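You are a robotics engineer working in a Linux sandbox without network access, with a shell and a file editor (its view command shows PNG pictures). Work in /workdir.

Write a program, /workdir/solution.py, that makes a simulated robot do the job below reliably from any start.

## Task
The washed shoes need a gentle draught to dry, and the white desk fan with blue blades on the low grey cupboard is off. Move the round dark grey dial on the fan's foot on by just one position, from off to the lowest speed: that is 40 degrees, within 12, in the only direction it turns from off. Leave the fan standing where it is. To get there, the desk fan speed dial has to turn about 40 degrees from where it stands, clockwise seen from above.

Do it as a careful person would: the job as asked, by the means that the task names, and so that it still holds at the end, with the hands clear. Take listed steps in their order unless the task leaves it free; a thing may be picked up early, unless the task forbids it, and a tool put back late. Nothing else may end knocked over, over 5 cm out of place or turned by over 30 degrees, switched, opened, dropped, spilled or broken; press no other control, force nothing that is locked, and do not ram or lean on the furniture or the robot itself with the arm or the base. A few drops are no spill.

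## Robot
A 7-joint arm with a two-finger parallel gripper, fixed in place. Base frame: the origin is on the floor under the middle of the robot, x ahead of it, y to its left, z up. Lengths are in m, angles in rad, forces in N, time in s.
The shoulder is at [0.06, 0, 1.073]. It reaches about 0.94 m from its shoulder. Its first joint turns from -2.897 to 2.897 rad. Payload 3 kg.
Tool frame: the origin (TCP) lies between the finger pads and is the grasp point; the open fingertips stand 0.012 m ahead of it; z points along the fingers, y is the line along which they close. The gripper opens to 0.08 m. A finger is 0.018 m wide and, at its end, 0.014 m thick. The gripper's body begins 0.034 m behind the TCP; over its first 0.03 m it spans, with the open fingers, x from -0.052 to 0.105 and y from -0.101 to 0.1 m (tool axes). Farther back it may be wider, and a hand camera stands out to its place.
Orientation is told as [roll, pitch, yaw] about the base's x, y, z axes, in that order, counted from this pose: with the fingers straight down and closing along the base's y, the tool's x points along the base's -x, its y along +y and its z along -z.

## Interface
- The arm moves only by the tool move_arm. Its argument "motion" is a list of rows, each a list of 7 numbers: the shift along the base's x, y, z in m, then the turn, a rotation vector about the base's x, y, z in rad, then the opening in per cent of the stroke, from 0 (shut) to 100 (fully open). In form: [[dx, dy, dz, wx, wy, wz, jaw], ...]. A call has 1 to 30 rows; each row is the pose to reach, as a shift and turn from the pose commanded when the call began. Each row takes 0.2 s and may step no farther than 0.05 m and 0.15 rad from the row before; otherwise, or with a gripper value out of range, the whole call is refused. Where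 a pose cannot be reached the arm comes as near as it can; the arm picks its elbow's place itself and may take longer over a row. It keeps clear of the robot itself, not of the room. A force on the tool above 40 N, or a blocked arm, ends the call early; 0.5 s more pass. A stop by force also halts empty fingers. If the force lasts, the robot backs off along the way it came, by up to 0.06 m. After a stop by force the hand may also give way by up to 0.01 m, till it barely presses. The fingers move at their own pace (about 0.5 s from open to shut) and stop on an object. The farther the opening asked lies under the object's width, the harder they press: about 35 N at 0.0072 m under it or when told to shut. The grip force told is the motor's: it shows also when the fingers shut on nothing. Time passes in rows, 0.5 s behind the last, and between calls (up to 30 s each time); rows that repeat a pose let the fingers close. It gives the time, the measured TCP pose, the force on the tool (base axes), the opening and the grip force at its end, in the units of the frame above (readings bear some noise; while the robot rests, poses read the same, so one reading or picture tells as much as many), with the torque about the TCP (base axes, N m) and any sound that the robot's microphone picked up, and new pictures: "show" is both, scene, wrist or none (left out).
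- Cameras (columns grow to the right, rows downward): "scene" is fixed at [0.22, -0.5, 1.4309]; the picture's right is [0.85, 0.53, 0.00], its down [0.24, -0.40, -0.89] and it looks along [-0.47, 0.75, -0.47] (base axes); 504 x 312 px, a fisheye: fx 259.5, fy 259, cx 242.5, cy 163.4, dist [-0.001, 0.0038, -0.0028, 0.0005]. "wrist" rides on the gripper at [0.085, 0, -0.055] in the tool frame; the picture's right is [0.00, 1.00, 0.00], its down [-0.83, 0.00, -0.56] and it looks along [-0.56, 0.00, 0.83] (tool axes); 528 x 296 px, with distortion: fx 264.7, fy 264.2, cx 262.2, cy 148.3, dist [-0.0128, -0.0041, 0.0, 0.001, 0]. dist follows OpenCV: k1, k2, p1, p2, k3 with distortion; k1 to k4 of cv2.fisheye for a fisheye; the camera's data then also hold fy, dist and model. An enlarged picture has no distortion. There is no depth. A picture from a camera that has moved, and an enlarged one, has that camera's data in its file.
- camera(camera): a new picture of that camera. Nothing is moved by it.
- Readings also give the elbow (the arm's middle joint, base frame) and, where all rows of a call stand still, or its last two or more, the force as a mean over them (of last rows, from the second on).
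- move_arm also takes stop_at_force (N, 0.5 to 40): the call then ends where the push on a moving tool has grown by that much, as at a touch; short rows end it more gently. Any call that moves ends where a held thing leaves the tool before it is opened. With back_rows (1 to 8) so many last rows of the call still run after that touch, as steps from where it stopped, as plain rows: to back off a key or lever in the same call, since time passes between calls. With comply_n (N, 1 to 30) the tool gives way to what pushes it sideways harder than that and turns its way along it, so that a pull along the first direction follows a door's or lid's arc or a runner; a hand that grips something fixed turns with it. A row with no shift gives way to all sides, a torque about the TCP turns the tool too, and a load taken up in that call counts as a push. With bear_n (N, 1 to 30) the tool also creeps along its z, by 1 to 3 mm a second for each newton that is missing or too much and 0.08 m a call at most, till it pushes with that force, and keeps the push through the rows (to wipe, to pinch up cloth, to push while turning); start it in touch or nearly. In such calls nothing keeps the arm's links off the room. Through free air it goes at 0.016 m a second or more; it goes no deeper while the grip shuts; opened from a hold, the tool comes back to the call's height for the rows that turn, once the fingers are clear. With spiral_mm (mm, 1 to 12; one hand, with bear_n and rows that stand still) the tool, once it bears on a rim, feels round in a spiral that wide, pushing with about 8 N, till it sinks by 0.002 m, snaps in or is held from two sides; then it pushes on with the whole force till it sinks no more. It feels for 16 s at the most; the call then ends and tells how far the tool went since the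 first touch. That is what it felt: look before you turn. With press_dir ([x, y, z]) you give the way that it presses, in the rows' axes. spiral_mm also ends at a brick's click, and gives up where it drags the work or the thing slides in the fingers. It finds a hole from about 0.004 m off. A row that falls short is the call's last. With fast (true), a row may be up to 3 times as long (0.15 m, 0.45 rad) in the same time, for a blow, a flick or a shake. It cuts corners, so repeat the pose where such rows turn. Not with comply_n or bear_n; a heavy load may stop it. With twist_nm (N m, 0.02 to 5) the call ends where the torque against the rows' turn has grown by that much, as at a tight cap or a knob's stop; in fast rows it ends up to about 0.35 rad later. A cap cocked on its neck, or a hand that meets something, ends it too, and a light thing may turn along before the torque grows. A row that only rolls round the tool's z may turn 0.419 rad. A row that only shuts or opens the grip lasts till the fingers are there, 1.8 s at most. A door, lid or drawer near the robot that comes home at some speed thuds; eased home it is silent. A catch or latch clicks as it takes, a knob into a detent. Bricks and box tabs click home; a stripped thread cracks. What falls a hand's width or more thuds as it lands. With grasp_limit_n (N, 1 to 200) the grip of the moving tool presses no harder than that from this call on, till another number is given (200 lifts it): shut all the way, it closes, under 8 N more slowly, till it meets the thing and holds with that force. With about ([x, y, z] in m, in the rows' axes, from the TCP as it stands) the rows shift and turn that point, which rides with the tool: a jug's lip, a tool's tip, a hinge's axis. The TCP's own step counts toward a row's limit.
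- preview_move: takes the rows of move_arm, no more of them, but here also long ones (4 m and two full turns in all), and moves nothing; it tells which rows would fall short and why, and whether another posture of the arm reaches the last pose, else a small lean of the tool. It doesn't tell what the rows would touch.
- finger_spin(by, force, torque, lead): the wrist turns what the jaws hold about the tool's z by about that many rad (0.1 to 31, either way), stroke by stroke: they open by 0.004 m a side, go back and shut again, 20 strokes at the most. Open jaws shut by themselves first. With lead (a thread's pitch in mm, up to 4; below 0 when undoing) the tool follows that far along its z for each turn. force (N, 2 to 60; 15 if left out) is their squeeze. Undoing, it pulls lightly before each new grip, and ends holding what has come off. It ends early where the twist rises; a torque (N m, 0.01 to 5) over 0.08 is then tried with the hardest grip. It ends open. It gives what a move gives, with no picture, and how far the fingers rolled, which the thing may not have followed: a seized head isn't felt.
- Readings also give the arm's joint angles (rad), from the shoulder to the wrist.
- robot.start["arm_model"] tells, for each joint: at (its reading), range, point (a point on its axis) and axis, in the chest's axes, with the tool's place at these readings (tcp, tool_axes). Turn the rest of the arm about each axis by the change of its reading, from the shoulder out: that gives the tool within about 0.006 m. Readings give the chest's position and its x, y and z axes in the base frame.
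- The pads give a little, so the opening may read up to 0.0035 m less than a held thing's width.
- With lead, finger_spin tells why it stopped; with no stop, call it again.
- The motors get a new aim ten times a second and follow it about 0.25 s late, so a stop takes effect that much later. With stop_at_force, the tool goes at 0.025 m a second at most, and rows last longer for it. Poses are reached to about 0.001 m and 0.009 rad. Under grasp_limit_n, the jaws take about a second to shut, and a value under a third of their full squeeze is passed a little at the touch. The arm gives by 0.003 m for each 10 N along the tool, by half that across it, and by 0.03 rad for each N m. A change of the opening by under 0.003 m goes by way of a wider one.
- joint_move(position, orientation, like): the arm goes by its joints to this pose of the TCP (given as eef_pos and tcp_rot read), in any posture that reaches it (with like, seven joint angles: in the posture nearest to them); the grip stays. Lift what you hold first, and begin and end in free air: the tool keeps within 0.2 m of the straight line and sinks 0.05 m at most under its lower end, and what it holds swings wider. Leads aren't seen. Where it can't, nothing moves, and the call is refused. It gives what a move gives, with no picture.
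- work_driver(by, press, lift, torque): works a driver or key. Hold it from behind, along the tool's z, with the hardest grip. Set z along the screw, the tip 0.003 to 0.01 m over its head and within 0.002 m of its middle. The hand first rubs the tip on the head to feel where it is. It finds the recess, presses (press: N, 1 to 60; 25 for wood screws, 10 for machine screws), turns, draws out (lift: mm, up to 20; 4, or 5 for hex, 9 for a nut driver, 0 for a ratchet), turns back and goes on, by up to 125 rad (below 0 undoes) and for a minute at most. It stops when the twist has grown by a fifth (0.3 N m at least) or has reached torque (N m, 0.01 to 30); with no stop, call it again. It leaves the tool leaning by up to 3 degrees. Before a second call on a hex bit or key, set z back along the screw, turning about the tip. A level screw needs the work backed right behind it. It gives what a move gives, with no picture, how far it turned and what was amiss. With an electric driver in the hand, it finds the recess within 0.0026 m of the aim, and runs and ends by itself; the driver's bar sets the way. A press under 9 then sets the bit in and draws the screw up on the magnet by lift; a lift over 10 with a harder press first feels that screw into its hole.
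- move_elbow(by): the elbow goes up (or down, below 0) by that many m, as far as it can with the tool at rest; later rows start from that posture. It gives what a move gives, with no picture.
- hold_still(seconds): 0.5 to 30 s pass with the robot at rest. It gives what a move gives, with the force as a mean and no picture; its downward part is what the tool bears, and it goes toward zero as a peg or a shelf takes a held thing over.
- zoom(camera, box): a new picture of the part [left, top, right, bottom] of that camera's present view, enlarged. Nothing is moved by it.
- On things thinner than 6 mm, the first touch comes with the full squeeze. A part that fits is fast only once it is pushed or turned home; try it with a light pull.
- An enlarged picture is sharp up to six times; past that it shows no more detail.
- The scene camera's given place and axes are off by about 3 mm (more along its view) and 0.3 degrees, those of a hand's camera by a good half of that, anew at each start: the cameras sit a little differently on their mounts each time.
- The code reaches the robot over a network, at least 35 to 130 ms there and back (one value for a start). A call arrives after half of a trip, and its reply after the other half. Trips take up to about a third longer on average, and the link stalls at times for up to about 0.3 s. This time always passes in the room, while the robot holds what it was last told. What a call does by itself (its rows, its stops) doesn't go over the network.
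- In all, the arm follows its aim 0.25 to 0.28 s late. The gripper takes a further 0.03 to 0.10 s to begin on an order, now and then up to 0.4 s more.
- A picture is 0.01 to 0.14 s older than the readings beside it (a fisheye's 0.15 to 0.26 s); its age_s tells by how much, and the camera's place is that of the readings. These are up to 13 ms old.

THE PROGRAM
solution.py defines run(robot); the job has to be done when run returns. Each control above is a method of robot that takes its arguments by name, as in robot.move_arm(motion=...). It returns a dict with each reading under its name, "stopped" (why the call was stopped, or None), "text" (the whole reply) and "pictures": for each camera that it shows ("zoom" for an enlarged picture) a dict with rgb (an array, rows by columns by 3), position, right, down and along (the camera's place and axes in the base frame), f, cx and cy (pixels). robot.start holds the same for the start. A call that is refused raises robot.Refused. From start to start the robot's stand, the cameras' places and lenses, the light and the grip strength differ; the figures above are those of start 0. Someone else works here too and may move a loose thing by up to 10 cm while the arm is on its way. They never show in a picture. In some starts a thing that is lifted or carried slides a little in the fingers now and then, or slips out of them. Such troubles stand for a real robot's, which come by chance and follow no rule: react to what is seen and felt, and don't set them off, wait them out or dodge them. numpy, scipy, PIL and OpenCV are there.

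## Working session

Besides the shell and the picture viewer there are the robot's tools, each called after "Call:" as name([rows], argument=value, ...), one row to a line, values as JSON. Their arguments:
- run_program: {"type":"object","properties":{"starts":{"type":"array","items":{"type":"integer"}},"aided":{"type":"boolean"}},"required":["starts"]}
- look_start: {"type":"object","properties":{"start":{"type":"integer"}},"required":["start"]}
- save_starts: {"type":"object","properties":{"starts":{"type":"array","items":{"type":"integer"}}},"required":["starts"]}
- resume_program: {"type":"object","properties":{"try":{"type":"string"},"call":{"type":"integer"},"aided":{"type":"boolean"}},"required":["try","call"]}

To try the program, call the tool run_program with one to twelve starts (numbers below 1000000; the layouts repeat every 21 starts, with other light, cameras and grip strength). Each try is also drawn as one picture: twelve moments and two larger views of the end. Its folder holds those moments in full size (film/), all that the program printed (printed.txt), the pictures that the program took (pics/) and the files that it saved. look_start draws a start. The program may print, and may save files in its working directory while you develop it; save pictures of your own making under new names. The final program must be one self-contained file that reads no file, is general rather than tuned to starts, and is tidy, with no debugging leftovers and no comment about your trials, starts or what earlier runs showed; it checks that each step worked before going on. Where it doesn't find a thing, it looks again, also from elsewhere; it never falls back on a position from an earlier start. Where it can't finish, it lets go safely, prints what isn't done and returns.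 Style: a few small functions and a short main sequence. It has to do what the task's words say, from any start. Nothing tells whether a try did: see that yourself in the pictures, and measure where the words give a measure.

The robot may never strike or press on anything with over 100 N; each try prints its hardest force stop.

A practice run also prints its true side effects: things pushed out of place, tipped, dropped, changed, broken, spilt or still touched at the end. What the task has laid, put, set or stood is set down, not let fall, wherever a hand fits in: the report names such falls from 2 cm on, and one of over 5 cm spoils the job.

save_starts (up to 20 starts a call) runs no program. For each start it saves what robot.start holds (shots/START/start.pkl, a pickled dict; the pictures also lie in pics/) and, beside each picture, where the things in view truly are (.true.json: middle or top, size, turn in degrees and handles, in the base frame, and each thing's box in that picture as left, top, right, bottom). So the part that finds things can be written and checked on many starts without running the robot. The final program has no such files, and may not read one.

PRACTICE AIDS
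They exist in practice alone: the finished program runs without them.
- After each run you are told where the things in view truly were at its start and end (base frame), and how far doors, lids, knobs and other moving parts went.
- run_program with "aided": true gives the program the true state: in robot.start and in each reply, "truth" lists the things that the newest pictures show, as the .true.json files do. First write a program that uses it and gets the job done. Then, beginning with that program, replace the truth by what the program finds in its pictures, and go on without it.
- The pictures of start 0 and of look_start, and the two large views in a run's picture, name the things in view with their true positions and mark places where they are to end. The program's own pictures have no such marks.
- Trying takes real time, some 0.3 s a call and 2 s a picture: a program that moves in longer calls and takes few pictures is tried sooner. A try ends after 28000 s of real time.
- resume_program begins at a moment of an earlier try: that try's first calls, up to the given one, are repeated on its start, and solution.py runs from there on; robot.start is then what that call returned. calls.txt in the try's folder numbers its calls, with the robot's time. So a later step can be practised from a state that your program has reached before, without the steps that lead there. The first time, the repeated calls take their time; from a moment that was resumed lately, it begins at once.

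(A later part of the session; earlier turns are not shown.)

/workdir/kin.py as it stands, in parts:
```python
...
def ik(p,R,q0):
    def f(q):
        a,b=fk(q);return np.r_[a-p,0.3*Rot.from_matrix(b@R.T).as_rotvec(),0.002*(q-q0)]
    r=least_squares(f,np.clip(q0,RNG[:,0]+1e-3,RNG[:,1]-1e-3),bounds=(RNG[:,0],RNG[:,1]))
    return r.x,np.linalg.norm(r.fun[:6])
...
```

```bash
cd /workdir; ls -R runs/002_start9; cat runs/002_start9/calls.txt | cut -c1-200; head -50 runs/002_start9/printed.txt; python3 -c "
import pickle
for s in range(20): print(s,pickle.load(open(f'shots/{s}/start.pkl','rb'))['joint angles'])
L=pickle.load(open('runs/002_start9/log.pkl','rb'))
print({k:v for k,v in L[1]['pictures']['zoom'].items() if k!='rgb'},L[1]['pictures']['zoom']['rgb'].shape)
T={}
for r in L:
  for t in r.get('truth',[]): T[t['name']]=t
for t in T.values():print(t)
"
```

```text
runs/002_start9:
calls.txt
film
film.png
log.pkl
pics
printed.txt
solution.py

runs/002_start9/film:
00_0s.png
01_3s.png
02_3s.png
03_5s.png
04_6s.png
05_6s.png
06_7s.png
07_7s.png
08_8s.png
09_9s.png
10_9s.png
11_9s.png

runs/002_start9/pics:
000_scene.json
000_scene.png
000_wrist.json
000_wrist.png
001_scene.json
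001_scene.png
001_wrist.json
001_wrist.png
002_zoom.json
002_zoom.png
003_scene.json
003_scene.png
003_wrist.json
003_wrist.png
004_zoom.json
004_zoom.png
005_scene.json
005_scene.png
005_wrist.json
005_wrist.png
006_zoom.json
006_zoom.png
007_scene.json
007_scene.png
007_wrist.json
007_wrist.png
008_zoom.json
008_zoom.png
009_scene.json
009_scene.png
009_wrist.json
009_wrist.png
010_zoom.json
010_zoom.png
011_scene.json
011_scene.png
011_wrist.json
011_wrist.png
012_zoom.json
012_zoom.png
1 3.1 s move_arm
2 3.1 s zoom
3 4.7 s move_arm
4 4.8 s zoom
5 6.3 s move_arm
6 6.3 s zoom
7 7.3 s move_arm
8 7.4 s zoom
9 8.2 s move_arm
10 8.3 s zoom
11 9.0 s move_arm
12 9.1 s zoom
time: 3.1
eef_pos: [0.4437, 0.3485, 1.0106]
tcp_rot: [0.002, -0.866, 0.347]
contact_force: [-1.2, 0.4, -0.4]
moment: [0.02, -0.04, 0.01]
width: 0.0799
gripper_force: 0.1
joint angles: [-0.625, -0.51, 1.388, 2.724, -0.22, -0.271, 0.834]
elbow: [-0.0074, 0.1495, 1.3578]
joints allow a turn about the tool's z of: [2.618, -5.585]
chest position: [0.0, -0.0002, 1.073]
chest axes: [[1.0, -0.0001, 0.0001], [0.0001, 1.0, 0.0001], [-0.0001, -0.0001, 1.0]]
3.98 times; it has an f, cx and cy of its own
time: 4.7
eef_pos: [0.5509, 0.3885, 0.9176]
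tcp_rot: [-0.002, -0.879, 0.347]
contact_force: [0.5, -0.2, 0.0]
moment: [0.0, -0.02, 0.0]
width: 0.0799
gripper_force: 0.0
joint angles: [-1.487, -0.726, 2.108, 2.353, -0.262, -0.443, 0.948]
elbow: [0.1088, 0.2476, 1.2807]
joints allow a turn about the tool's z of: [2.094, -5.236]
chest position: [0.0, -0.0001, 1.073]
chest axes: [[1.0, -0.0001, 0.0], [0.0001, 1.0, 0.0], [0.0, 0.0, 1.0]]
3.98 times; it has an f, cx and cy of its own
time: 6.3
eef_pos: [0.5865, 0.3342, 0.9346]
tcp_rot: [0.0, -0.698, 0.784]
contact_force: [0.0, 0.8, 0.2]
moment: [0.03, -0.02, 0.0]
width: 0.0799
gripper_force: 0.1
joint angles: [-2.412, -0.459, 2.705, 2.054, -1.517, -0.431, 1.281]
elbow: [0.2356, 0.1104, 1.3216]
joints allow a turn about the tool's z of: [0.873, -4.887]
chest position: [0.0001, -0.0001, 1.073]
chest axes: [[1.0, -0.0002, -0.0001], [0.0002, 1.0, 0.0], [0.0001, 0.0, 1.0]]
3.99 times; it has an f, cx and cy of its own
time: 7.3
eef_pos: [0.6099, 0.3191, 0.9407]
tcp_rot: [-0.012, -0.665, 0.976]
contact_force: [0.3, -0.4, 0.1]
moment: [0.01, 0.0, 0.01]
width: 0.0799
gripper_force: 0.0
joint angles: [-2.62, -0.555, 2.861, 1.777, -1.963, -0.567, 1.538]
elbow: [0.2742, 0.0952, 1.3013]
out of reach, approached as far as the arm can: row 2 (row 2: joint 3, 6 at its end (1 is at the shoulder); short by 0.006 m and 0.035 rad)
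joints allow a turn about the tool's z of: [0.524, -5.061]
0 [0.511, -0.25, 0.024, 2.143, 0.007, 1.248, 0.534]
1 [-0.115, -0.318, -0.026, 2.187, -0.009, 1.272, -0.138]
2 [-0.258, -0.428, -0.031, 2.272, -0.014, 1.297, -0.283]
3 [1.292, -0.236, 0.023, 2.037, 0.005, 1.34, 1.312]
4 [1.295, -0.265, 0.005, 2.162, 0.002, 1.246, 1.3]
5 [-0.162, -0.565, -0.052, 2.389, -0.028, 1.318, -0.199]
6 [0.223, -0.66, 0.035, 2.435, 0.023, 1.367, 0.246]
7 [0.117, -0.55, 0.045, 2.377, 0.024, 1.314, 0.15]
8 [-0.012, -0.723, -0.052, 2.532, -0.037, 1.332, -0.044]
9 [0.78, -0.494, 0.044, 2.306, 0.021, 1.332, 0.815]
10 [0.585, -0.375, 0.035, 2.342, 0.014, 1.173, 0.613]
11 [0.625, -0.642, 0.024, 2.457, 0.016, 1.328, 0.641]
12 [-0.182, -0.194, -0.045, 2.019, -0.009, 1.316, -0.223]
13 [0.951, -0.639, -0.183, 2.506, -0.113, 1.267, 0.838]
14 [1.213, -0.396, 0.01, 2.36, 0.005, 1.178, 1.222]
15 [0.162, -0.424, 0.021, 2.224, 0.009, 1.342, 0.18]
16 [1.018, -0.079, 0.031, 2.093, 0.003, 1.127, 1.049]
17 [1.25, -0.513, 0.016, 2.501, 0.009, 1.154, 1.26]
18 [-0.148, -0.524, -0.054, 2.286, -0.028, 1.377, -0.19]
19 [0.087, -0.67, 0.059, 2.407, 0.037, 1.403, 0.127]
{'position': array([0.3531, 0.3154, 0.9812]), 'right': array([-0.3402,  0.9403,  0.0012]), 'down': array([0.1015, 0.0354, 0.9942]), 'along': array([ 0.9348,  0.3384, -0.1075]), 'f': 1052.4, 'cx': 265.1, 'cy': 416.8, 'age_s': 0.026} (296, 528, 3)
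{'name': 'desk fan speed dial', 'centre': [0.693, 0.439, 0.847], 'handles': [[0.693, 0.439, 0.846]], 'moves': 'turns', 'axis': [0.0, 0.0, -1.0], 'pivot': [0.693, 0.439, 0.836], 'now': 0.0, 'shut_open': [0.0, 120.0]}
{'name': 'desk fan vanes', 'centre': [0.683, 0.466, 1.065], 'moves': 'turns', 'axis': [-0.34, 0.94, 0.0], 'pivot': [0.674, 0.491, 1.065], 'now': -0.0, 'shut_open': [0.0, 180.0]}
{'name': 'desk fan', 'centre': [0.669, 0.505, 0.999], 'size': [0.268, 0.22, 0.399], 'yaw': 20.0, 'tilt': 0, 'foot_top_z': [0.8, 1.199], 'handles': [[0.67, 0.5, 0.937]]}
{'name': 'left supply cupboard door', 'centre': [0.522, 0.307, 0.64], 'handles': [[0.596, 0.167, 0.67]], 'moves': 'turns', 'axis': [0.0, 0.0, -1.0], 'pivot': [0.375, 0.443, 0.64], 'now': 0.0, 'shut_open': [0.0, 108.0]}
{'name': 'desk fan cord', 'centre': [0.864, 0.483, 0.843], 'corners': [[0.774, 0.472, 0.812], [0.774, 0.472, 0.812], [0.898, 0.48, 0.84], [0.895, 0.487, 0.897]], 'top_z': 0.94}
{'name': 'desk fan plug', 'centre': [0.9, 0.497, 0.97], 'size': [0.036, 0.04, 0.043], 'yaw': -45.0, 'tilt': 90, 'foot_top_z': [0.95, 0.99]}
{'name': 'washing up bowl', 'centre': [0.932, 0.196, 0.875], 'size': [0.36, 0.32, 0.15], 'yaw': -45.0, 'tilt': 0, 'foot_top_z': [0.8, 0.95]}
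```

View /workdir/runs/002_start9/film.png

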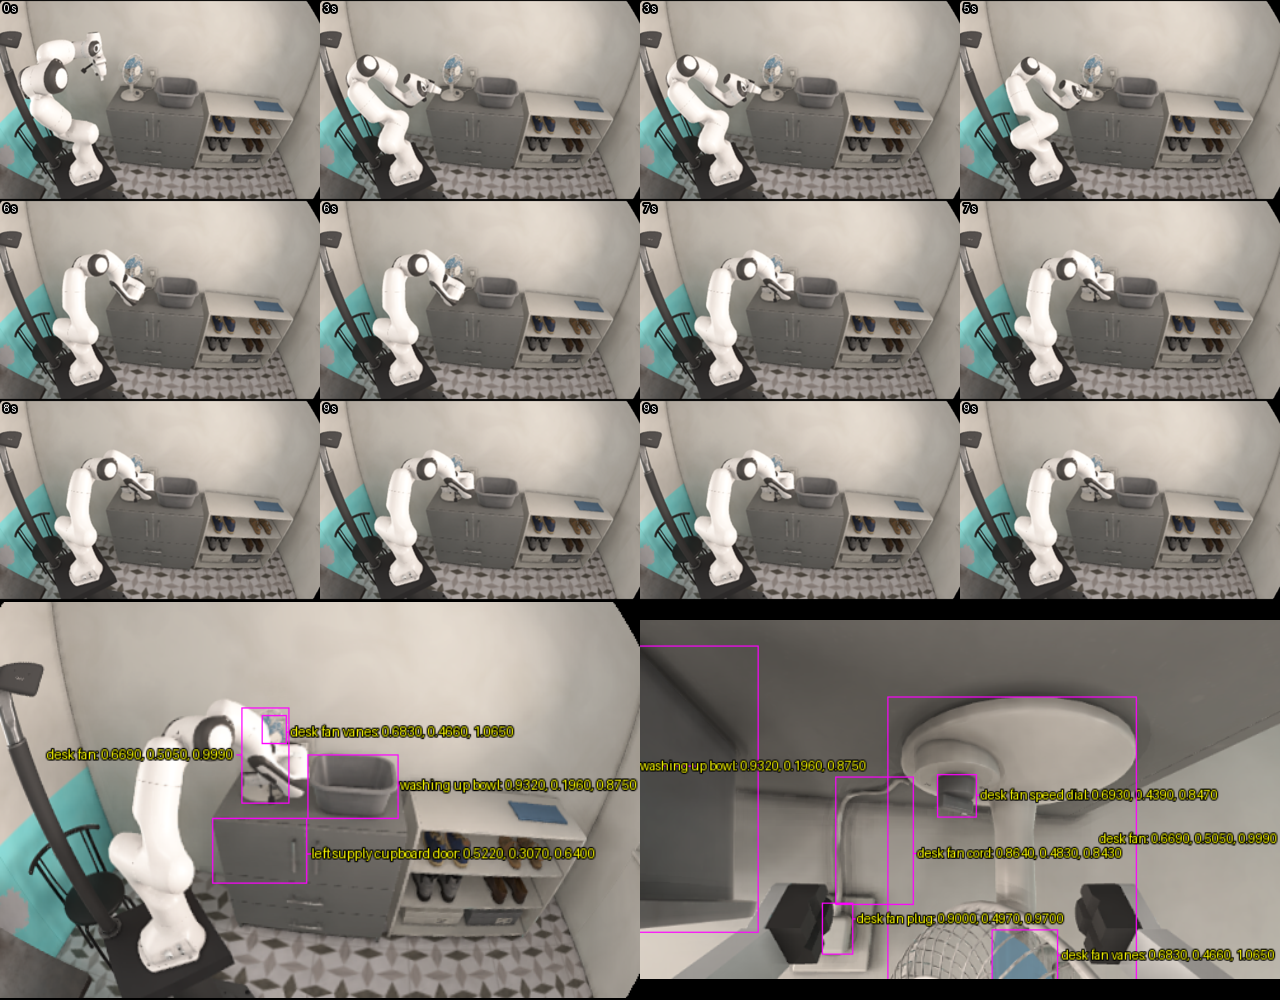

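```bash
cd /workdir; python3 -c "
import cv2,numpy as np
p='runs/002_start9/pics/'
rows=[np.hstack([cv2.imread(p+f'{i:03d}_wrist.png')[::-1,::-1],cv2.imread(p+f'{i+1:03d}_zoom.png')[::-1,::-1]]) for i in (1,3,5,7)]
cv2.imwrite('v.png',cv2.resize(np.vstack(rows),None,fx=1.6,fy=1.6,interpolation=cv2.INTER_CUBIC))"
```

```text
(no output)
```

View /workdir/v.png

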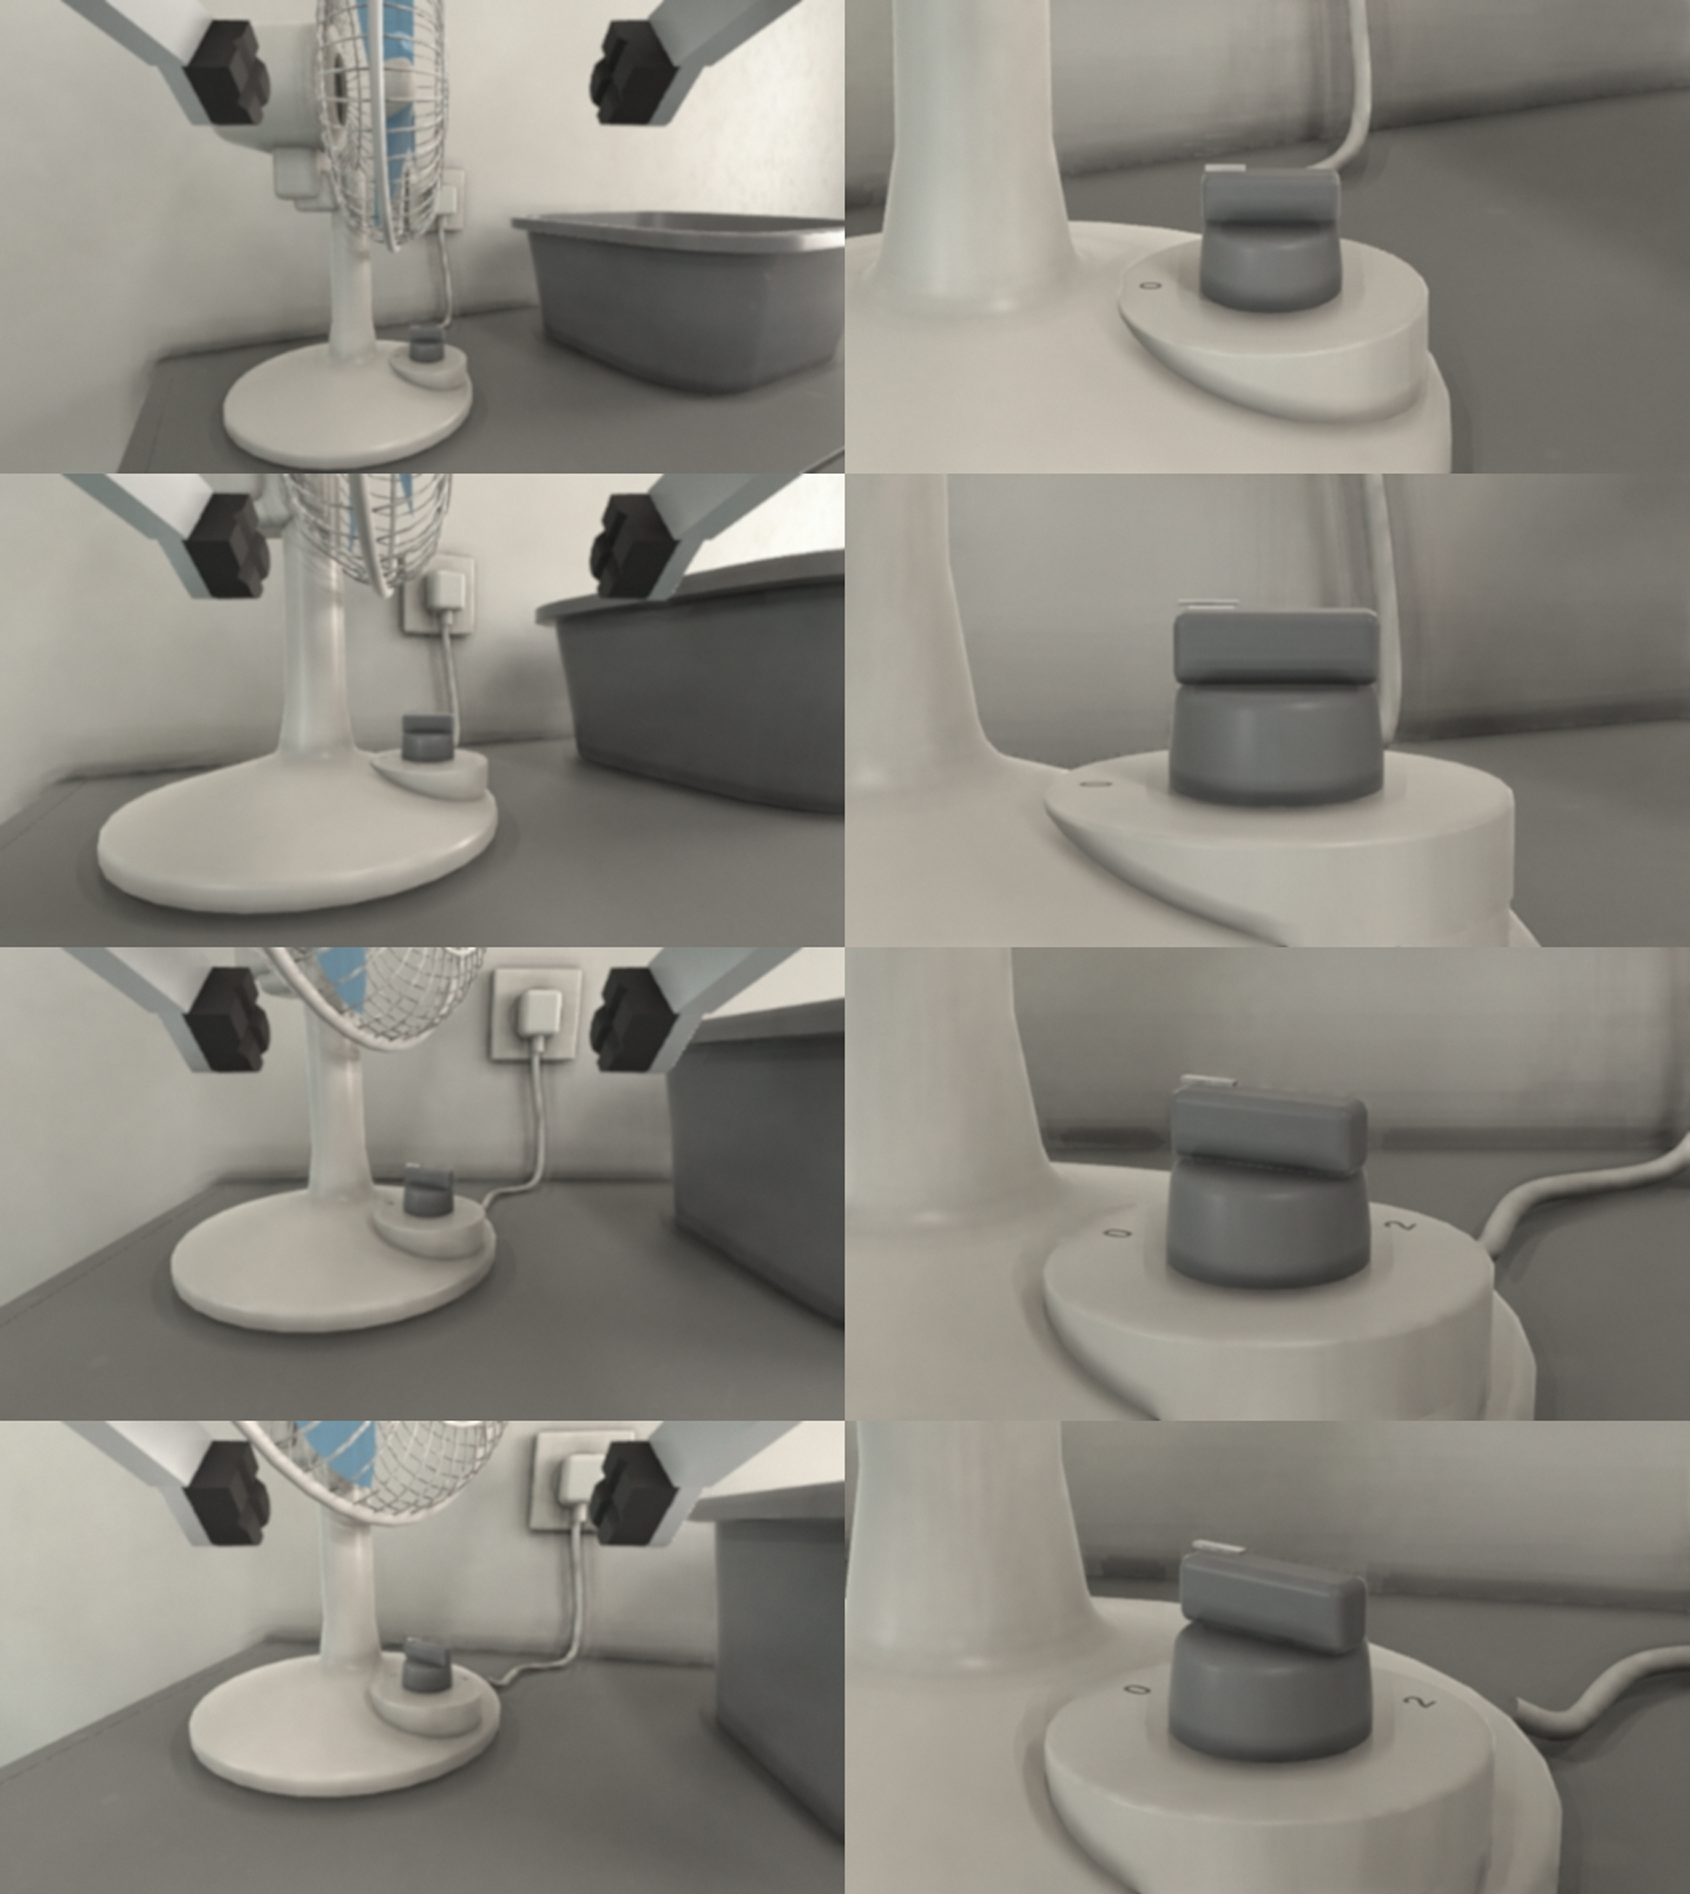

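```bash
cd /workdir; cat > ortho.py <<'E'
import numpy as np,cv2,pickle
def project(pic,P):
    v=P-pic['position'];x,y,z=v@pic['right'],v@pic['down'],v@pic['along']
    x,y=x/z,y/z;r2=x*x+y*y
    if pic.get('model')=='radial':
        k1,k2,p1,p2,k3=pic['dist'];k=1+k1*r2+k2*r2**2+k3*r2**3
        x,y=x*k+2*p1*x*y+p2*(r2+2*x*x),y*k+p1*(r2+2*y*y)+2*p2*x*y
    return np.stack([pic['cx']+pic['f']*x,pic['cy']+pic.get('fy',pic['f'])*y],-1)
def ortho(pic,O,a,b,ra,rb,res,grid):
    A,B=np.meshgrid(np.arange(ra[0],ra[1],res),np.arange(rb[1],rb[0],-res))
    uv=project(pic,O+A[...,None]*a+B[...,None]*b).astype(np.float32)
    im=cv2.remap(pic['rgb'][...,::-1].copy(),uv[...,0],uv[...,1],cv2.INTER_CUBIC)
    ov=im.copy()
    for g in np.arange(np.ceil(ra[0]/grid)*grid,ra[1],grid):
        c=int(round((g-ra[0])/res));cv2.line(ov,(c,0),(c,9999),(0,0,255),1);cv2.putText(ov,f'{g*1000:.0f}',(c+2,12),0,.4,(255,0,0))
    for g in np.arange(np.ceil(rb[0]/grid)*grid,rb[1],grid):
        c=int(round((rb[1]-g)/res));cv2.line(ov,(0,c),(9999,c),(0,0,255),1);cv2.putText(ov,f'{g*1000:.0f}',(2,c-2),0,.4,(255,0,0))
    return cv2.addWeighted(im,.5,ov,.5,0)
if __name__=='__main__':
    L=pickle.load(open('runs/002_start9/log.pkl','rb'))
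    O=np.array([.693,.439,0]);a=np.array([.342,-.94,0]);b=np.array([0,0,1.])
    i1=ortho(L[0]['pictures']['wrist'],O,a,b,(-.18,.12),(.79,1.15),.0004,.02)
    i2=ortho(L[3]['pictures']['zoom'],O,a,b,(-.05,.045),(.80,.89),.0001,.005)
    n=min(len(i1),len(i2));cv2.imwrite('v.png',np.hstack([i1[:n],i2[:n]]))
E
python3 ortho.py
cat > solution.py <<'E'
import pickle
import numpy as np
from scipy.spatial.transform import Rotation as Rot
DOWN=np.diag([-1.,1,-1])
def pose(r): return np.array(r['eef_pos']),Rot.from_euler('xyz',r['tcp_rot']).as_matrix()@DOWN
def tool(head,dip,up=False):
    h,d=np.radians([head,dip])
    z=np.array([np.cos(h)*np.cos(d),np.sin(h)*np.cos(d),-np.sin(d)])
    y=np.array([-np.sin(h),np.cos(h),0])*(-1 if up else 1)
    return np.column_stack([np.cross(y,z),y,z])
def run(robot):
    st={'p':pose(robot.start)}
    log=[]
    def go(p,R,jaw=100):
        p0,R0=st['p'];dp=p-p0;w=Rot.from_matrix(R@R0.T).as_rotvec()
        n=int(max(np.linalg.norm(dp)/.035,np.linalg.norm(w)/.12))+1
        r=robot.move_arm(motion=[[*(dp*k/n),*(w*k/n),jaw] for k in [*range(1,n+1),n,n]],show='both')
        st['p']=pose(r);log.append(r);return r
    for head,jaw in((-10,100),(80,40)):
        r=go(np.array([.47,-.1,1.3]),tool(head,90),jaw)
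        w=r['pictures']['scene'];v=np.array([.47,-.1,1.39])-w['position']
        x,y,z=v@w['right'],v@w['down'],v@w['along'];rr=np.hypot(x,y);th=np.arctan2(rr,z)
        u=w['cx']+w['f']*x/rr*th;vv=w['cy']+w['f']*y/rr*th
        z=robot.zoom(camera='scene',box=[int(u-90),max(0,int(vv-80)),min(504,int(u+90)),int(vv+80)]);log.append(z)
    pickle.dump(log,open('log.pkl','wb'))
E
```

```text
(no output)
```

View /workdir/v.png

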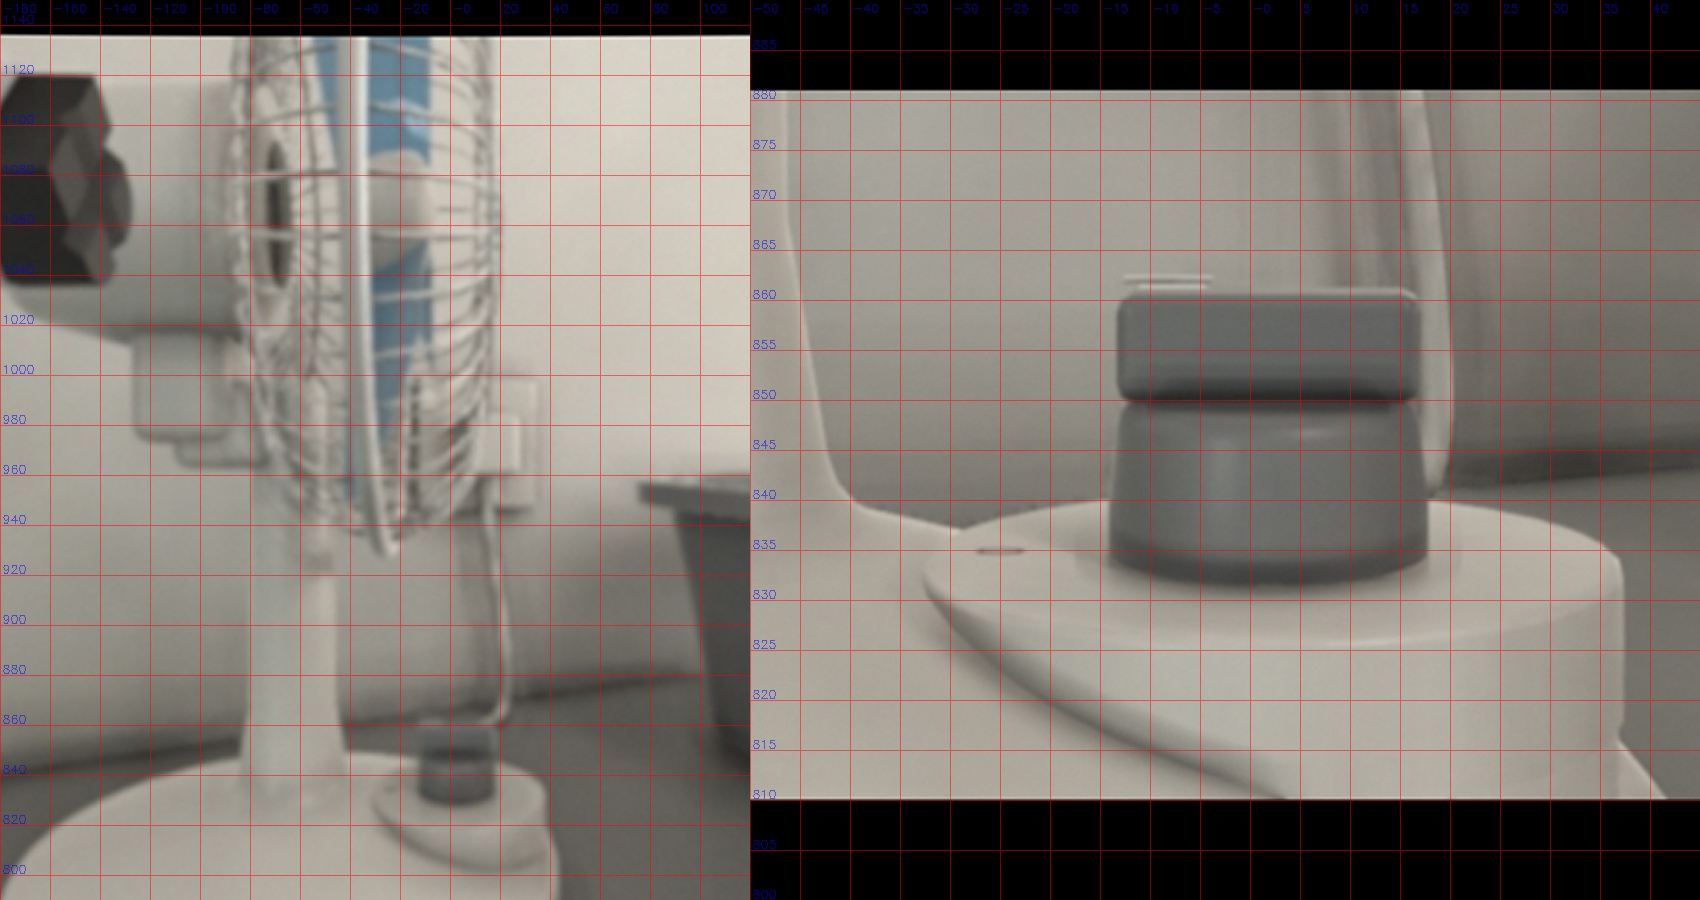

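Call:
run_program(starts=[12], aided=true)

```text
start 12: the program ran to its end; ended at 6 s after 4 calls; force stops 0; side effects: none; picture: runs/003_start12/film.png
truly, at the start (base frame, m): desk fan speed dial middle [0.693, 0.369, 0.847], turned to 0.0 degrees (shut 0.0, open 120.0)
truly, at the end (base frame, m): desk fan speed dial middle [0.693, 0.369, 0.847], turned to 0.0 degrees (shut 0.0, open 120.0)
truly, parts that move: desk fan speed dial turns from 0 (shut) to 120 (open) degrees: 0 at the start, 0 to 0 on the way, 0 at the end
```

```bash
cd /workdir; cat > o2.py <<'E'
from ortho import *
from scipy.spatial.transform import Rotation as Rot
L=pickle.load(open('runs/003_start12/log.pkl','rb'))
ims=[]
for i,ax in((0,0),(2,1)):
    r=L[i];R=Rot.from_euler('xyz',r['tcp_rot']).as_matrix()@np.diag([-1.,1,-1])
    ims.append(ortho(L[i+1]['pictures']['zoom'],np.array(r['eef_pos']),R[:,ax],-R[:,2],(-.14,.14),(-.03,.25),.00035,.02))
cv2.imwrite('v.png',np.hstack(ims))
E
python3 o2.py
```

```text
(no output)
```

View /workdir/v.png

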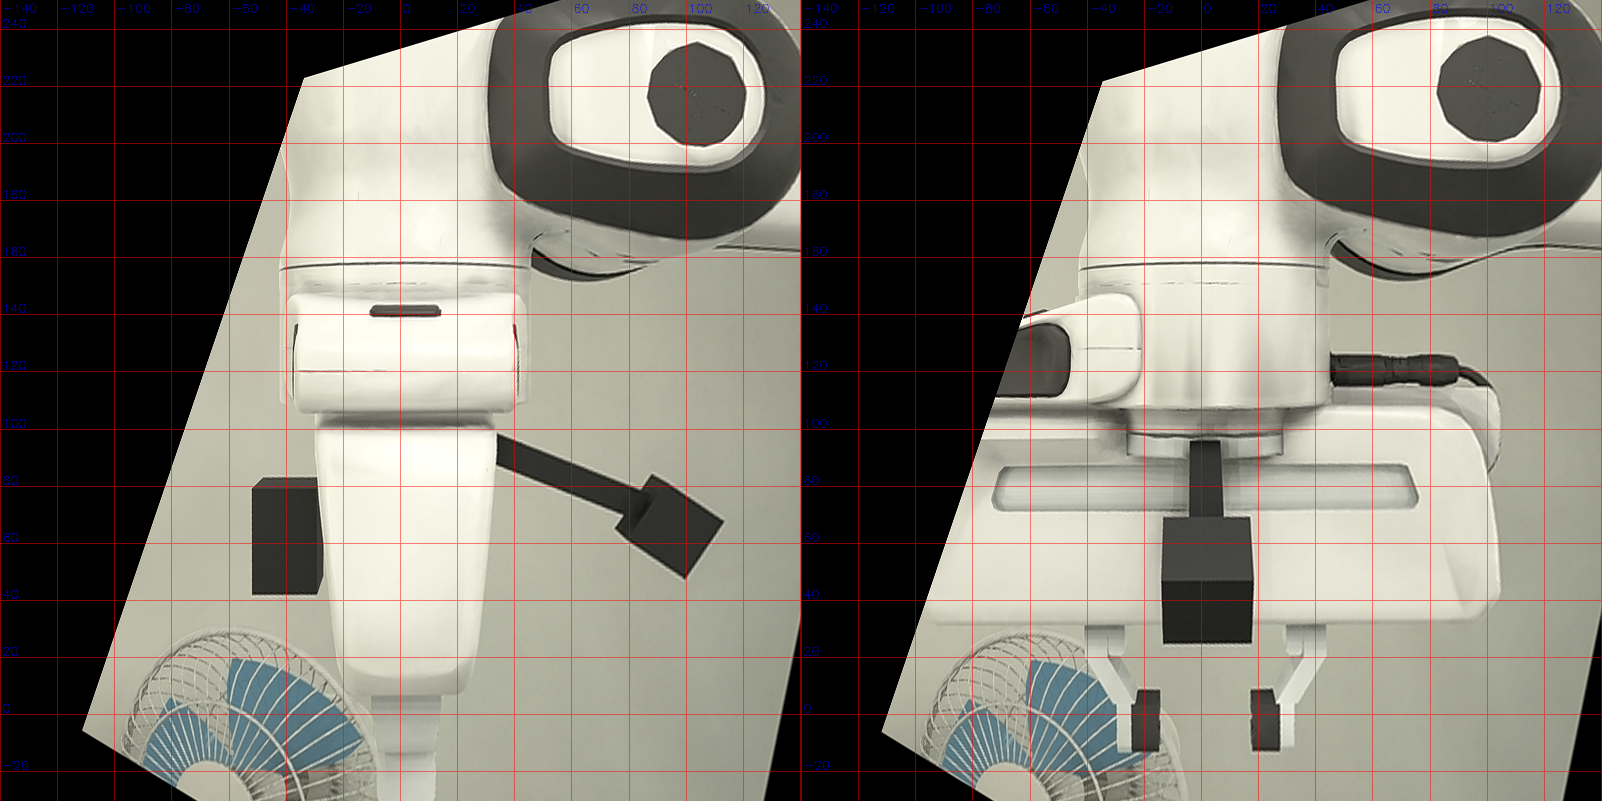

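```bash
cd /workdir; cat > clear.py <<'E'
from kin import *
def box(xr,yr,sr,n=(5,15,7)):
    g=np.meshgrid(np.linspace(*xr,n[0]),np.linspace(*yr,n[1]),-np.linspace(*sr,n[2]));return np.stack(g,-1).reshape(-1,3)
def cyl(r,sr):
    a,s=np.meshgrid(np.linspace(0,6.28,24),np.linspace(*sr,12));return np.stack([r*np.cos(a),r*np.sin(a),-s],-1).reshape(-1,3)
cam=np.array([[x,y,-s] for x,s in((.075,.065),(.098,.049),(.112,.068),(.089,.085)) for y in(-.014,.014)])
parts=dict(body=np.vstack([box((-.022,.022),(-.102,.102),(.034,.06)),box((-.031,.031),(-.102,.102),(.06,.108)),box((-.03,.03),(-.1,.1),(.108,.14))]),blk=box((-.052,-.03),(-.025,.025),(.043,.085)),cam=cam,l7=cyl(.046,(.105,.28)))
prof=np.array([[0,.018],[.08,.016],[.105,.008],[.12,-.004],[.13,-.018],[.136,-.028],[.13,-.045],[.1,-.075]])
t=np.linspace(0,len(prof)-1,200);prof=np.stack([np.interp(t,range(len(prof)),prof[:,i]) for i in(0,1)],-1)
D=np.array([.693,.439,.836]);U=np.array([.342,-.94,0]);V=np.array([.94,.342,0])
def dists(P):
    u,v,z=(P-D)@U,(P-D)@V,P[:,2];r=np.hypot(v,z-1.065)
    cage=np.hypot(r[:,None]-prof[:,0],u[:,None]-prof[:,1]).min()
    cc=np.where((r<.134)&(u<.016),np.maximum(r-.134,u-.016),np.hypot(np.maximum(r-.134,0),np.maximum(u-.016,0))).min()
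    stem=(np.hypot(u+.065,v)-.02).min()
    rr=np.hypot(u+.065,v);table=(z-np.interp(rr,[0,.105,.11],[.845,.818,.8])).min()
    q=P-[.932,.196,0];a=abs(q@[.707,-.707,0]);b=abs(q@[.707,.707,0]);ins=np.interp(z,[.8,.93,.935],[.03,.012,0])
    e=np.stack([a-.18+ins,b-.16+ins,z-.95],-1);bowl=(np.linalg.norm(np.maximum(e,0),axis=1)+np.minimum(e.max(1),0)).min()
    return np.array([cage,cc,stem,table,bowl])*1000
ALL=np.vstack(list(parts.values()))
if __name__=='__main__':
  np.set_printoptions(precision=2,suppress=True,linewidth=200)
  for z in(.854,.867):
    for dip in(40,45,50):
        for head in(30,50,60,70,90,100,110):
            R=tool(head,dip);p=np.array([.693,.439,z])
            q,e=ik(p,R,np.array([.4,.9,.3,1.6,0,.2,0]))
            print(z,dip,head,dists(ALL@R.T+p).round(),q,round(e,3))
E
python3 clear.py
```

```text
0.854 40 30 [  0. -13.   4.  10.  75.] [ 0.71  0.88 -0.07  1.75  0.22 -0.35 -0.07] 0.0
0.854 40 50 [  2. -12.  24.  10.  52.] [ 0.18  0.94  0.42  1.74 -0.33 -0.28 -0.22] 0.0
0.854 40 60 [  6. -11.  28.  10.  36.] [-0.06  1.05  0.69  1.71 -0.45 -0.14 -0.45] 0.0
0.854 40 70 [10. -8. 32. 10. 25.] [-0.2   1.17  0.89  1.68 -0.41  0.04 -0.75] 0.0
0.854 40 90 [17. -5. 41. 10. 13.] [-0.26  1.26  1.02  1.55 -0.2   0.43 -1.27] 0.0
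0.854 40 100 [19. -3. 44. 10.  3.] [-0.22  1.26  1.    1.43 -0.1   0.64 -1.46] 0.0
0.854 40 110 [20. -0. 45. 10. -2.] [-0.14  1.26  0.94  1.26 -0.01  0.87 -1.62] 0.0
0.854 45 30 [  0. -22.   1.  19.  72.] [ 0.73  0.85 -0.11  1.75  0.15 -0.23  0.01] 0.0
0.854 45 50 [  0. -17.  21.  19.  52.] [ 0.21  0.9   0.41  1.73 -0.26 -0.16 -0.25] 0.0
0.854 45 60 [  0. -16.  23.  19.  36.] [-0.    0.99  0.65  1.71 -0.35 -0.05 -0.47] 0.0
0.854 45 70 [  4. -14.  27.  19.  24.] [-0.13  1.09  0.82  1.67 -0.33  0.1  -0.74] 0.0
0.854 45 90 [11. -8. 35. 19. 13.] [-0.2   1.18  0.94  1.53 -0.18  0.46 -1.22] 0.0
0.854 45 100 [14. -7. 38. 19. 13.] [-0.16  1.19  0.93  1.42 -0.1   0.65 -1.41] 0.0
0.854 45 110 [15. -5. 39. 19.  9.] [-0.1   1.21  0.88  1.27 -0.03  0.87 -1.58] 0.0
0.854 50 30 [  0. -31.  -3.  29.  70.] [ 0.72  0.82 -0.12  1.73  0.06 -0.1   0.09] 0.0
0.854 50 50 [  0. -20.  17.  29.  51.] [ 0.24  0.87  0.38  1.71 -0.21 -0.05 -0.26] 0.0
0.854 50 60 [  0. -19.  19.  29.  35.] [ 0.06  0.94  0.59  1.69 -0.27  0.05 -0.49] 0.0
0.854 50 70 [  0. -18.  21.  29.  22.] [-0.06  1.02  0.74  1.65 -0.26  0.18 -0.73] 0.0
0.854 50 90 [  5. -14.  29.  29.  10.] [-0.13  1.11  0.86  1.51 -0.16  0.49 -1.18] 0.0
0.854 50 100 [  8. -11.  32.  29.  11.] [-0.11  1.14  0.86  1.41 -0.1   0.67 -1.37] 0.0
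0.854 50 110 [ 10. -10.  33.  29.  16.] [-0.05  1.16  0.82  1.27 -0.05  0.87 -1.53] 0.0
0.867 40 30 [  0. -25.   4.  23.  72.] [ 0.71  0.85 -0.08  1.77  0.21 -0.34 -0.07] 0.0
0.867 40 50 [  0. -22.  24.  23.  51.] [ 0.17  0.91  0.43  1.75 -0.32 -0.26 -0.22] 0.0
0.867 40 60 [  0. -18.  28.  23.  34.] [-0.06  1.03  0.71  1.73 -0.43 -0.12 -0.45] 0.0
0.867 40 70 [  0. -16.  32.  23.  19.] [-0.21  1.14  0.9   1.7  -0.4   0.05 -0.75] 0.0
0.867 40 90 [  7. -11.  41.  23.   3.] [-0.27  1.24  1.03  1.56 -0.2   0.44 -1.26] 0.0
0.867 40 100 [  9. -10.  44.  23.   2.] [-0.22  1.24  1.01  1.44 -0.09  0.65 -1.45] 0.0
0.867 40 110 [11. -8. 45. 23.  2.] [-0.14  1.24  0.95  1.28 -0.01  0.88 -1.61] 0.0
0.867 45 30 [  0. -30.   1.  32.  69.] [ 0.74  0.82 -0.12  1.76  0.14 -0.21  0.02] 0.0
0.867 45 50 [  0. -26.  21.  32.  51.] [ 0.2   0.87  0.42  1.74 -0.26 -0.15 -0.25] 0.0
0.867 45 60 [  0. -23.  23.  32.  33.] [-0.01  0.97  0.66  1.72 -0.34 -0.03 -0.47] 0.0
0.867 45 70 [  0. -20.  27.  32.  19.] [-0.14  1.06  0.83  1.68 -0.32  0.12 -0.74] 0.0
0.867 45 90 [  2. -15.  35.  32.   5.] [-0.21  1.16  0.95  1.54 -0.17  0.47 -1.21] 0.0
0.867 45 100 [  5. -13.  38.  32.   5.] [-0.17  1.17  0.94  1.43 -0.09  0.66 -1.4 ] 0.0
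0.867 45 110 [  6. -12.  39.  32.  10.] [-0.1   1.19  0.89  1.28 -0.03  0.88 -1.57] 0.0
0.867 50 30 [  0. -35.  -3.  42.  67.] [ 0.72  0.8  -0.13  1.74  0.04 -0.08  0.1 ] 0.0
0.867 50 50 [  0. -30.  17.  42.  52.] [ 0.23  0.84  0.39  1.73 -0.2  -0.03 -0.26] 0.0
0.867 50 60 [  0. -26.  19.  42.  35.] [ 0.05  0.91  0.6   1.7  -0.25  0.07 -0.49] 0.0
0.867 50 70 [  0. -24.  21.  42.  23.] [-0.07  0.99  0.74  1.66 -0.25  0.19 -0.73] 0.0
0.867 50 90 [  0. -19.  29.  42.  11.] [-0.14  1.08  0.87  1.52 -0.15  0.51 -1.17] 0.0
0.867 50 100 [  0. -17.  32.  42.  12.] [-0.11  1.11  0.86  1.41 -0.09  0.68 -1.36] 0.0
0.867 50 110 [  1. -15.  33.  42.  17.] [-0.06  1.14  0.83  1.28 -0.05  0.88 -1.52] 0.0
```

```bash
cd /workdir; cat > head.py <<'E'
import pickle
import numpy as np
from scipy.spatial.transform import Rotation as Rot
DOWN=np.diag([-1.,1,-1])
def pose(r): return np.array(r['eef_pos']),Rot.from_euler('xyz',r['tcp_rot']).as_matrix()@DOWN
def tool(head,dip):
    h,d=np.radians([head,dip])
    z=np.array([np.cos(h)*np.cos(d),np.sin(h)*np.cos(d),-np.sin(d)])
    y=np.array([-np.sin(h),np.cos(h),0])
    return np.column_stack([np.cross(y,z),y,z])
def hv(h): return np.array([np.cos(np.radians(h)),np.sin(np.radians(h)),0])
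class A:
    def __init__(s,robot): s.robot=robot;s.r=robot.start;s.log=[]
    def say(s,tag):
        r=s.r;print(tag,r['eef_pos'],np.degrees(r['tcp_rot']).round(1),'F',r['contact_force'],'M',r['moment'],'w',r['width'],r['gripper_force'],'q',r['joint angles'],r['stopped'],[l for l in r['text'].split('\n') if l.split(':')[0] not in('time','eef_pos','tcp_rot','contact_force','moment','width','gripper_force','joint angles','elbow','chest position','chest axes',"joints allow a turn about the tool's z of")]);s.log.append(r)
    def go(s,p,R,jaw=100,step=.03,**k):
        p0,R0=pose(s.r);dp=p-p0;w=Rot.from_matrix(R@R0.T).as_rotvec()
        n=int(max(np.linalg.norm(dp)/step,np.linalg.norm(w)/(step*4)))+1
        s.r=s.robot.move_arm(motion=[[*(dp*i/n),*(w*i/n),jaw] for i in [*range(1,n+1)]],**k);s.say('go');return s.r
    def jm(s,p,R,like):
        s.r=s.robot.joint_move(position=list(p),orientation=list(Rot.from_matrix(R@DOWN).as_euler('xyz')),like=like);s.say('jm')
    def zoom(s,D,half=66):
        r=s.robot.camera(camera='wrist');s.log.append(r);w=r['pictures']['wrist'];v=D-w['position']
        u=w['cx']+w['f']*v@w['right']/(v@w['along']);vv=w['cy']+w['f']*v@w['down']/(v@w['along'])
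        z=s.robot.zoom(camera='wrist',box=[int(u-half),int(vv-half*.56),int(u+half),int(vv+half*.56)]);s.log.append(z)
E
cat head.py - > solution.py <<'E'
def run(robot):
    a=A(robot)
    D=np.array([t for t in robot.start['truth'] if 'dial' in t['name']][0]['pivot'])
    Z=np.array([0,0,1.])
    a.jm(D-.2*hv(60)+.2*Z,tool(60,75),[.3,.2,.1,2.1,0,.6,-.3])
    a.zoom(D+.012*Z)
    a.go(D-.1*hv(65)+.08*Z,tool(65,60),70);a.zoom(D+.012*Z)
    a.go(D-.05*hv(70)+.03*Z,tool(70,42),70,stop_at_force=5);a.zoom(D+.012*Z,90)
    g=lambda h:(D-.003*hv(h)+.0175*Z,tool(h,42))
    a.go(*g(70),70,stop_at_force=5);a.zoom(D+.012*Z,120)
    for h in (60,50,45,40,35,30):
        if a.go(*g(h),70,step=.006,stop_at_force=3)['stopped']:break
    robot.camera(camera='scene')
    a.go(*g(80),70,step=.02)
    for h in (90,95,100,105,110,115):
        if a.go(*g(h),70,step=.006,stop_at_force=3)['stopped']:break
    robot.camera(camera='scene')
    a.go(*g(70),70,step=.02)
    a.go(D-.05*hv(70)+.03*Z,tool(70,42),70,stop_at_force=5)
    pickle.dump(a.log,open('log.pkl','wb'))
E
```

```text
(no output)
```

Call:
run_program(starts=[9], aided=true)

```text
start 9: the program crashed; ended at 11 s after 12 calls; force stops 0; side effects: none; picture: runs/004_start9/film.png
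truly, at the start (base frame, m): desk fan speed dial middle [0.693, 0.439, 0.847], turned to 0.0 degrees (shut 0.0, open 120.0); desk fan vanes middle [0.683, 0.466, 1.065], turned to -0.0 degrees (shut 0.0, open 180.0)
truly, at the end (base frame, m): desk fan speed dial middle [0.693, 0.439, 0.847], turned to 0.0 degrees (shut 0.0, open 120.0); desk fan middle [0.669, 0.505, 0.999], turned 20.0 degrees; desk fan cord middle [0.864, 0.483, 0.843]; desk fan vanes middle [0.683, 0.466, 1.065], turned to -0.0 degrees (shut 0.0, open 180.0); left supply cupboard door middle [0.522, 0.307, 0.64], turned to 0.0 degrees (shut 0.0, open 108.0); washing up bowl middle [0.932, 0.196, 0.875], turned -45.0 degrees
truly, parts that move: desk fan speed dial turns from 0 (shut) to 120 (open) degrees: 0 at the start, 0 to 0 on the way, 0 at the end; desk fan vanes turns from 0 (shut) to 180 (open) degrees: -0 at the start, -0 to -0 on the way, -0 at the end; left supply cupboard door turns from 0 (shut) to 108 (open) degrees: 0 at the start, 0 to 0 on the way, 0 at the end; right supply cupboard door turns from 0 (shut) to 108 (open) degrees: 0 at the start, 0 to 0 on the way, 0 at the end
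jm [0.5931, 0.2654, 1.0356] [  0.2 -15.   60. ] F [-1.0, 0.5, -0.6] M [0.01, -0.04, 0.01] w 0.0799 0.1 q [-0.054, 0.094, 0.496, 2.126, 0.162, 0.726, -0.723] None []
go [0.6486, 0.3484, 0.918] [ -0.2 -29.9  65. ] F [0.6, -0.2, 0.0] M [0.0, -0.02, 0.0] w 0.056 0.1 q [-0.012, 0.539, 0.557, 1.995, 0.208, 0.272, -0.901] None []
go [0.6781, 0.3921, 0.8657] [  0.2 -48.2  70.1] F [0.4, 0.5, 1.0] M [-0.03, 0.01, 0.01] w 0.056 0.1 q [-0.251, 0.983, 0.892, 1.861, 0.195, 0.03, -1.255] None []
go [0.6909, 0.4375, 0.8518] [ -0.3 -48.1  70. ] F [-0.2, 0.2, -0.1] M [0.0, 0.0, -0.01] w 0.056 0.0 q [-0.086, 1.038, 0.806, 1.703, 0.194, 0.037, -1.201] None []
Traceback (most recent call last):
  File "solution.py", line 35, in run
    a.go(*g(70),70,stop_at_force=5);a.zoom(D+.012*Z,120)
                                    ~~~~~~^^^^^^^^^^^^^^
  File "solution.py", line 25, in zoom
    z=s.robot.zoom(camera='wrist',box=[int(u-half),int(vv-half*.56),int(u+half),int(vv+half*.56)]);s.log.append(z)
Refused: 314 is not a number from 0 to 296
```

```bash
cd /workdir; python3 - <<'E'
s=open('head.py').read();old=s
s=s.replace("box=[int(u-half),int(vv-half*.56),int(u+half),int(vv+half*.56)]","box=[int(np.clip(a,0,m)) for a,m in zip([u-half,vv-half*.56,u+half,vv+half*.56],[528,296]*2)]")
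s=s.replace("p0,R0=pose(s.r);dp","p0,R0=s.cmd;dp").replace("s.log=[]\n","s.log=[];s.cmd=pose(s.r)\n")
s=s.replace("s.say('go');return","s.cmd=pose(s.r) if s.r['stopped'] else (p,R);s.say(f'go err {((pose(s.r)[0]-p)*1000).round(1)}');return").replace("s.say('jm')","s.cmd=(p,R);s.say('jm')")
open('head.py','w').write(s)
t=open('solution.py').read().replace(old,s);open('solution.py','w').write(t)
E
```

```text
(no output)
```

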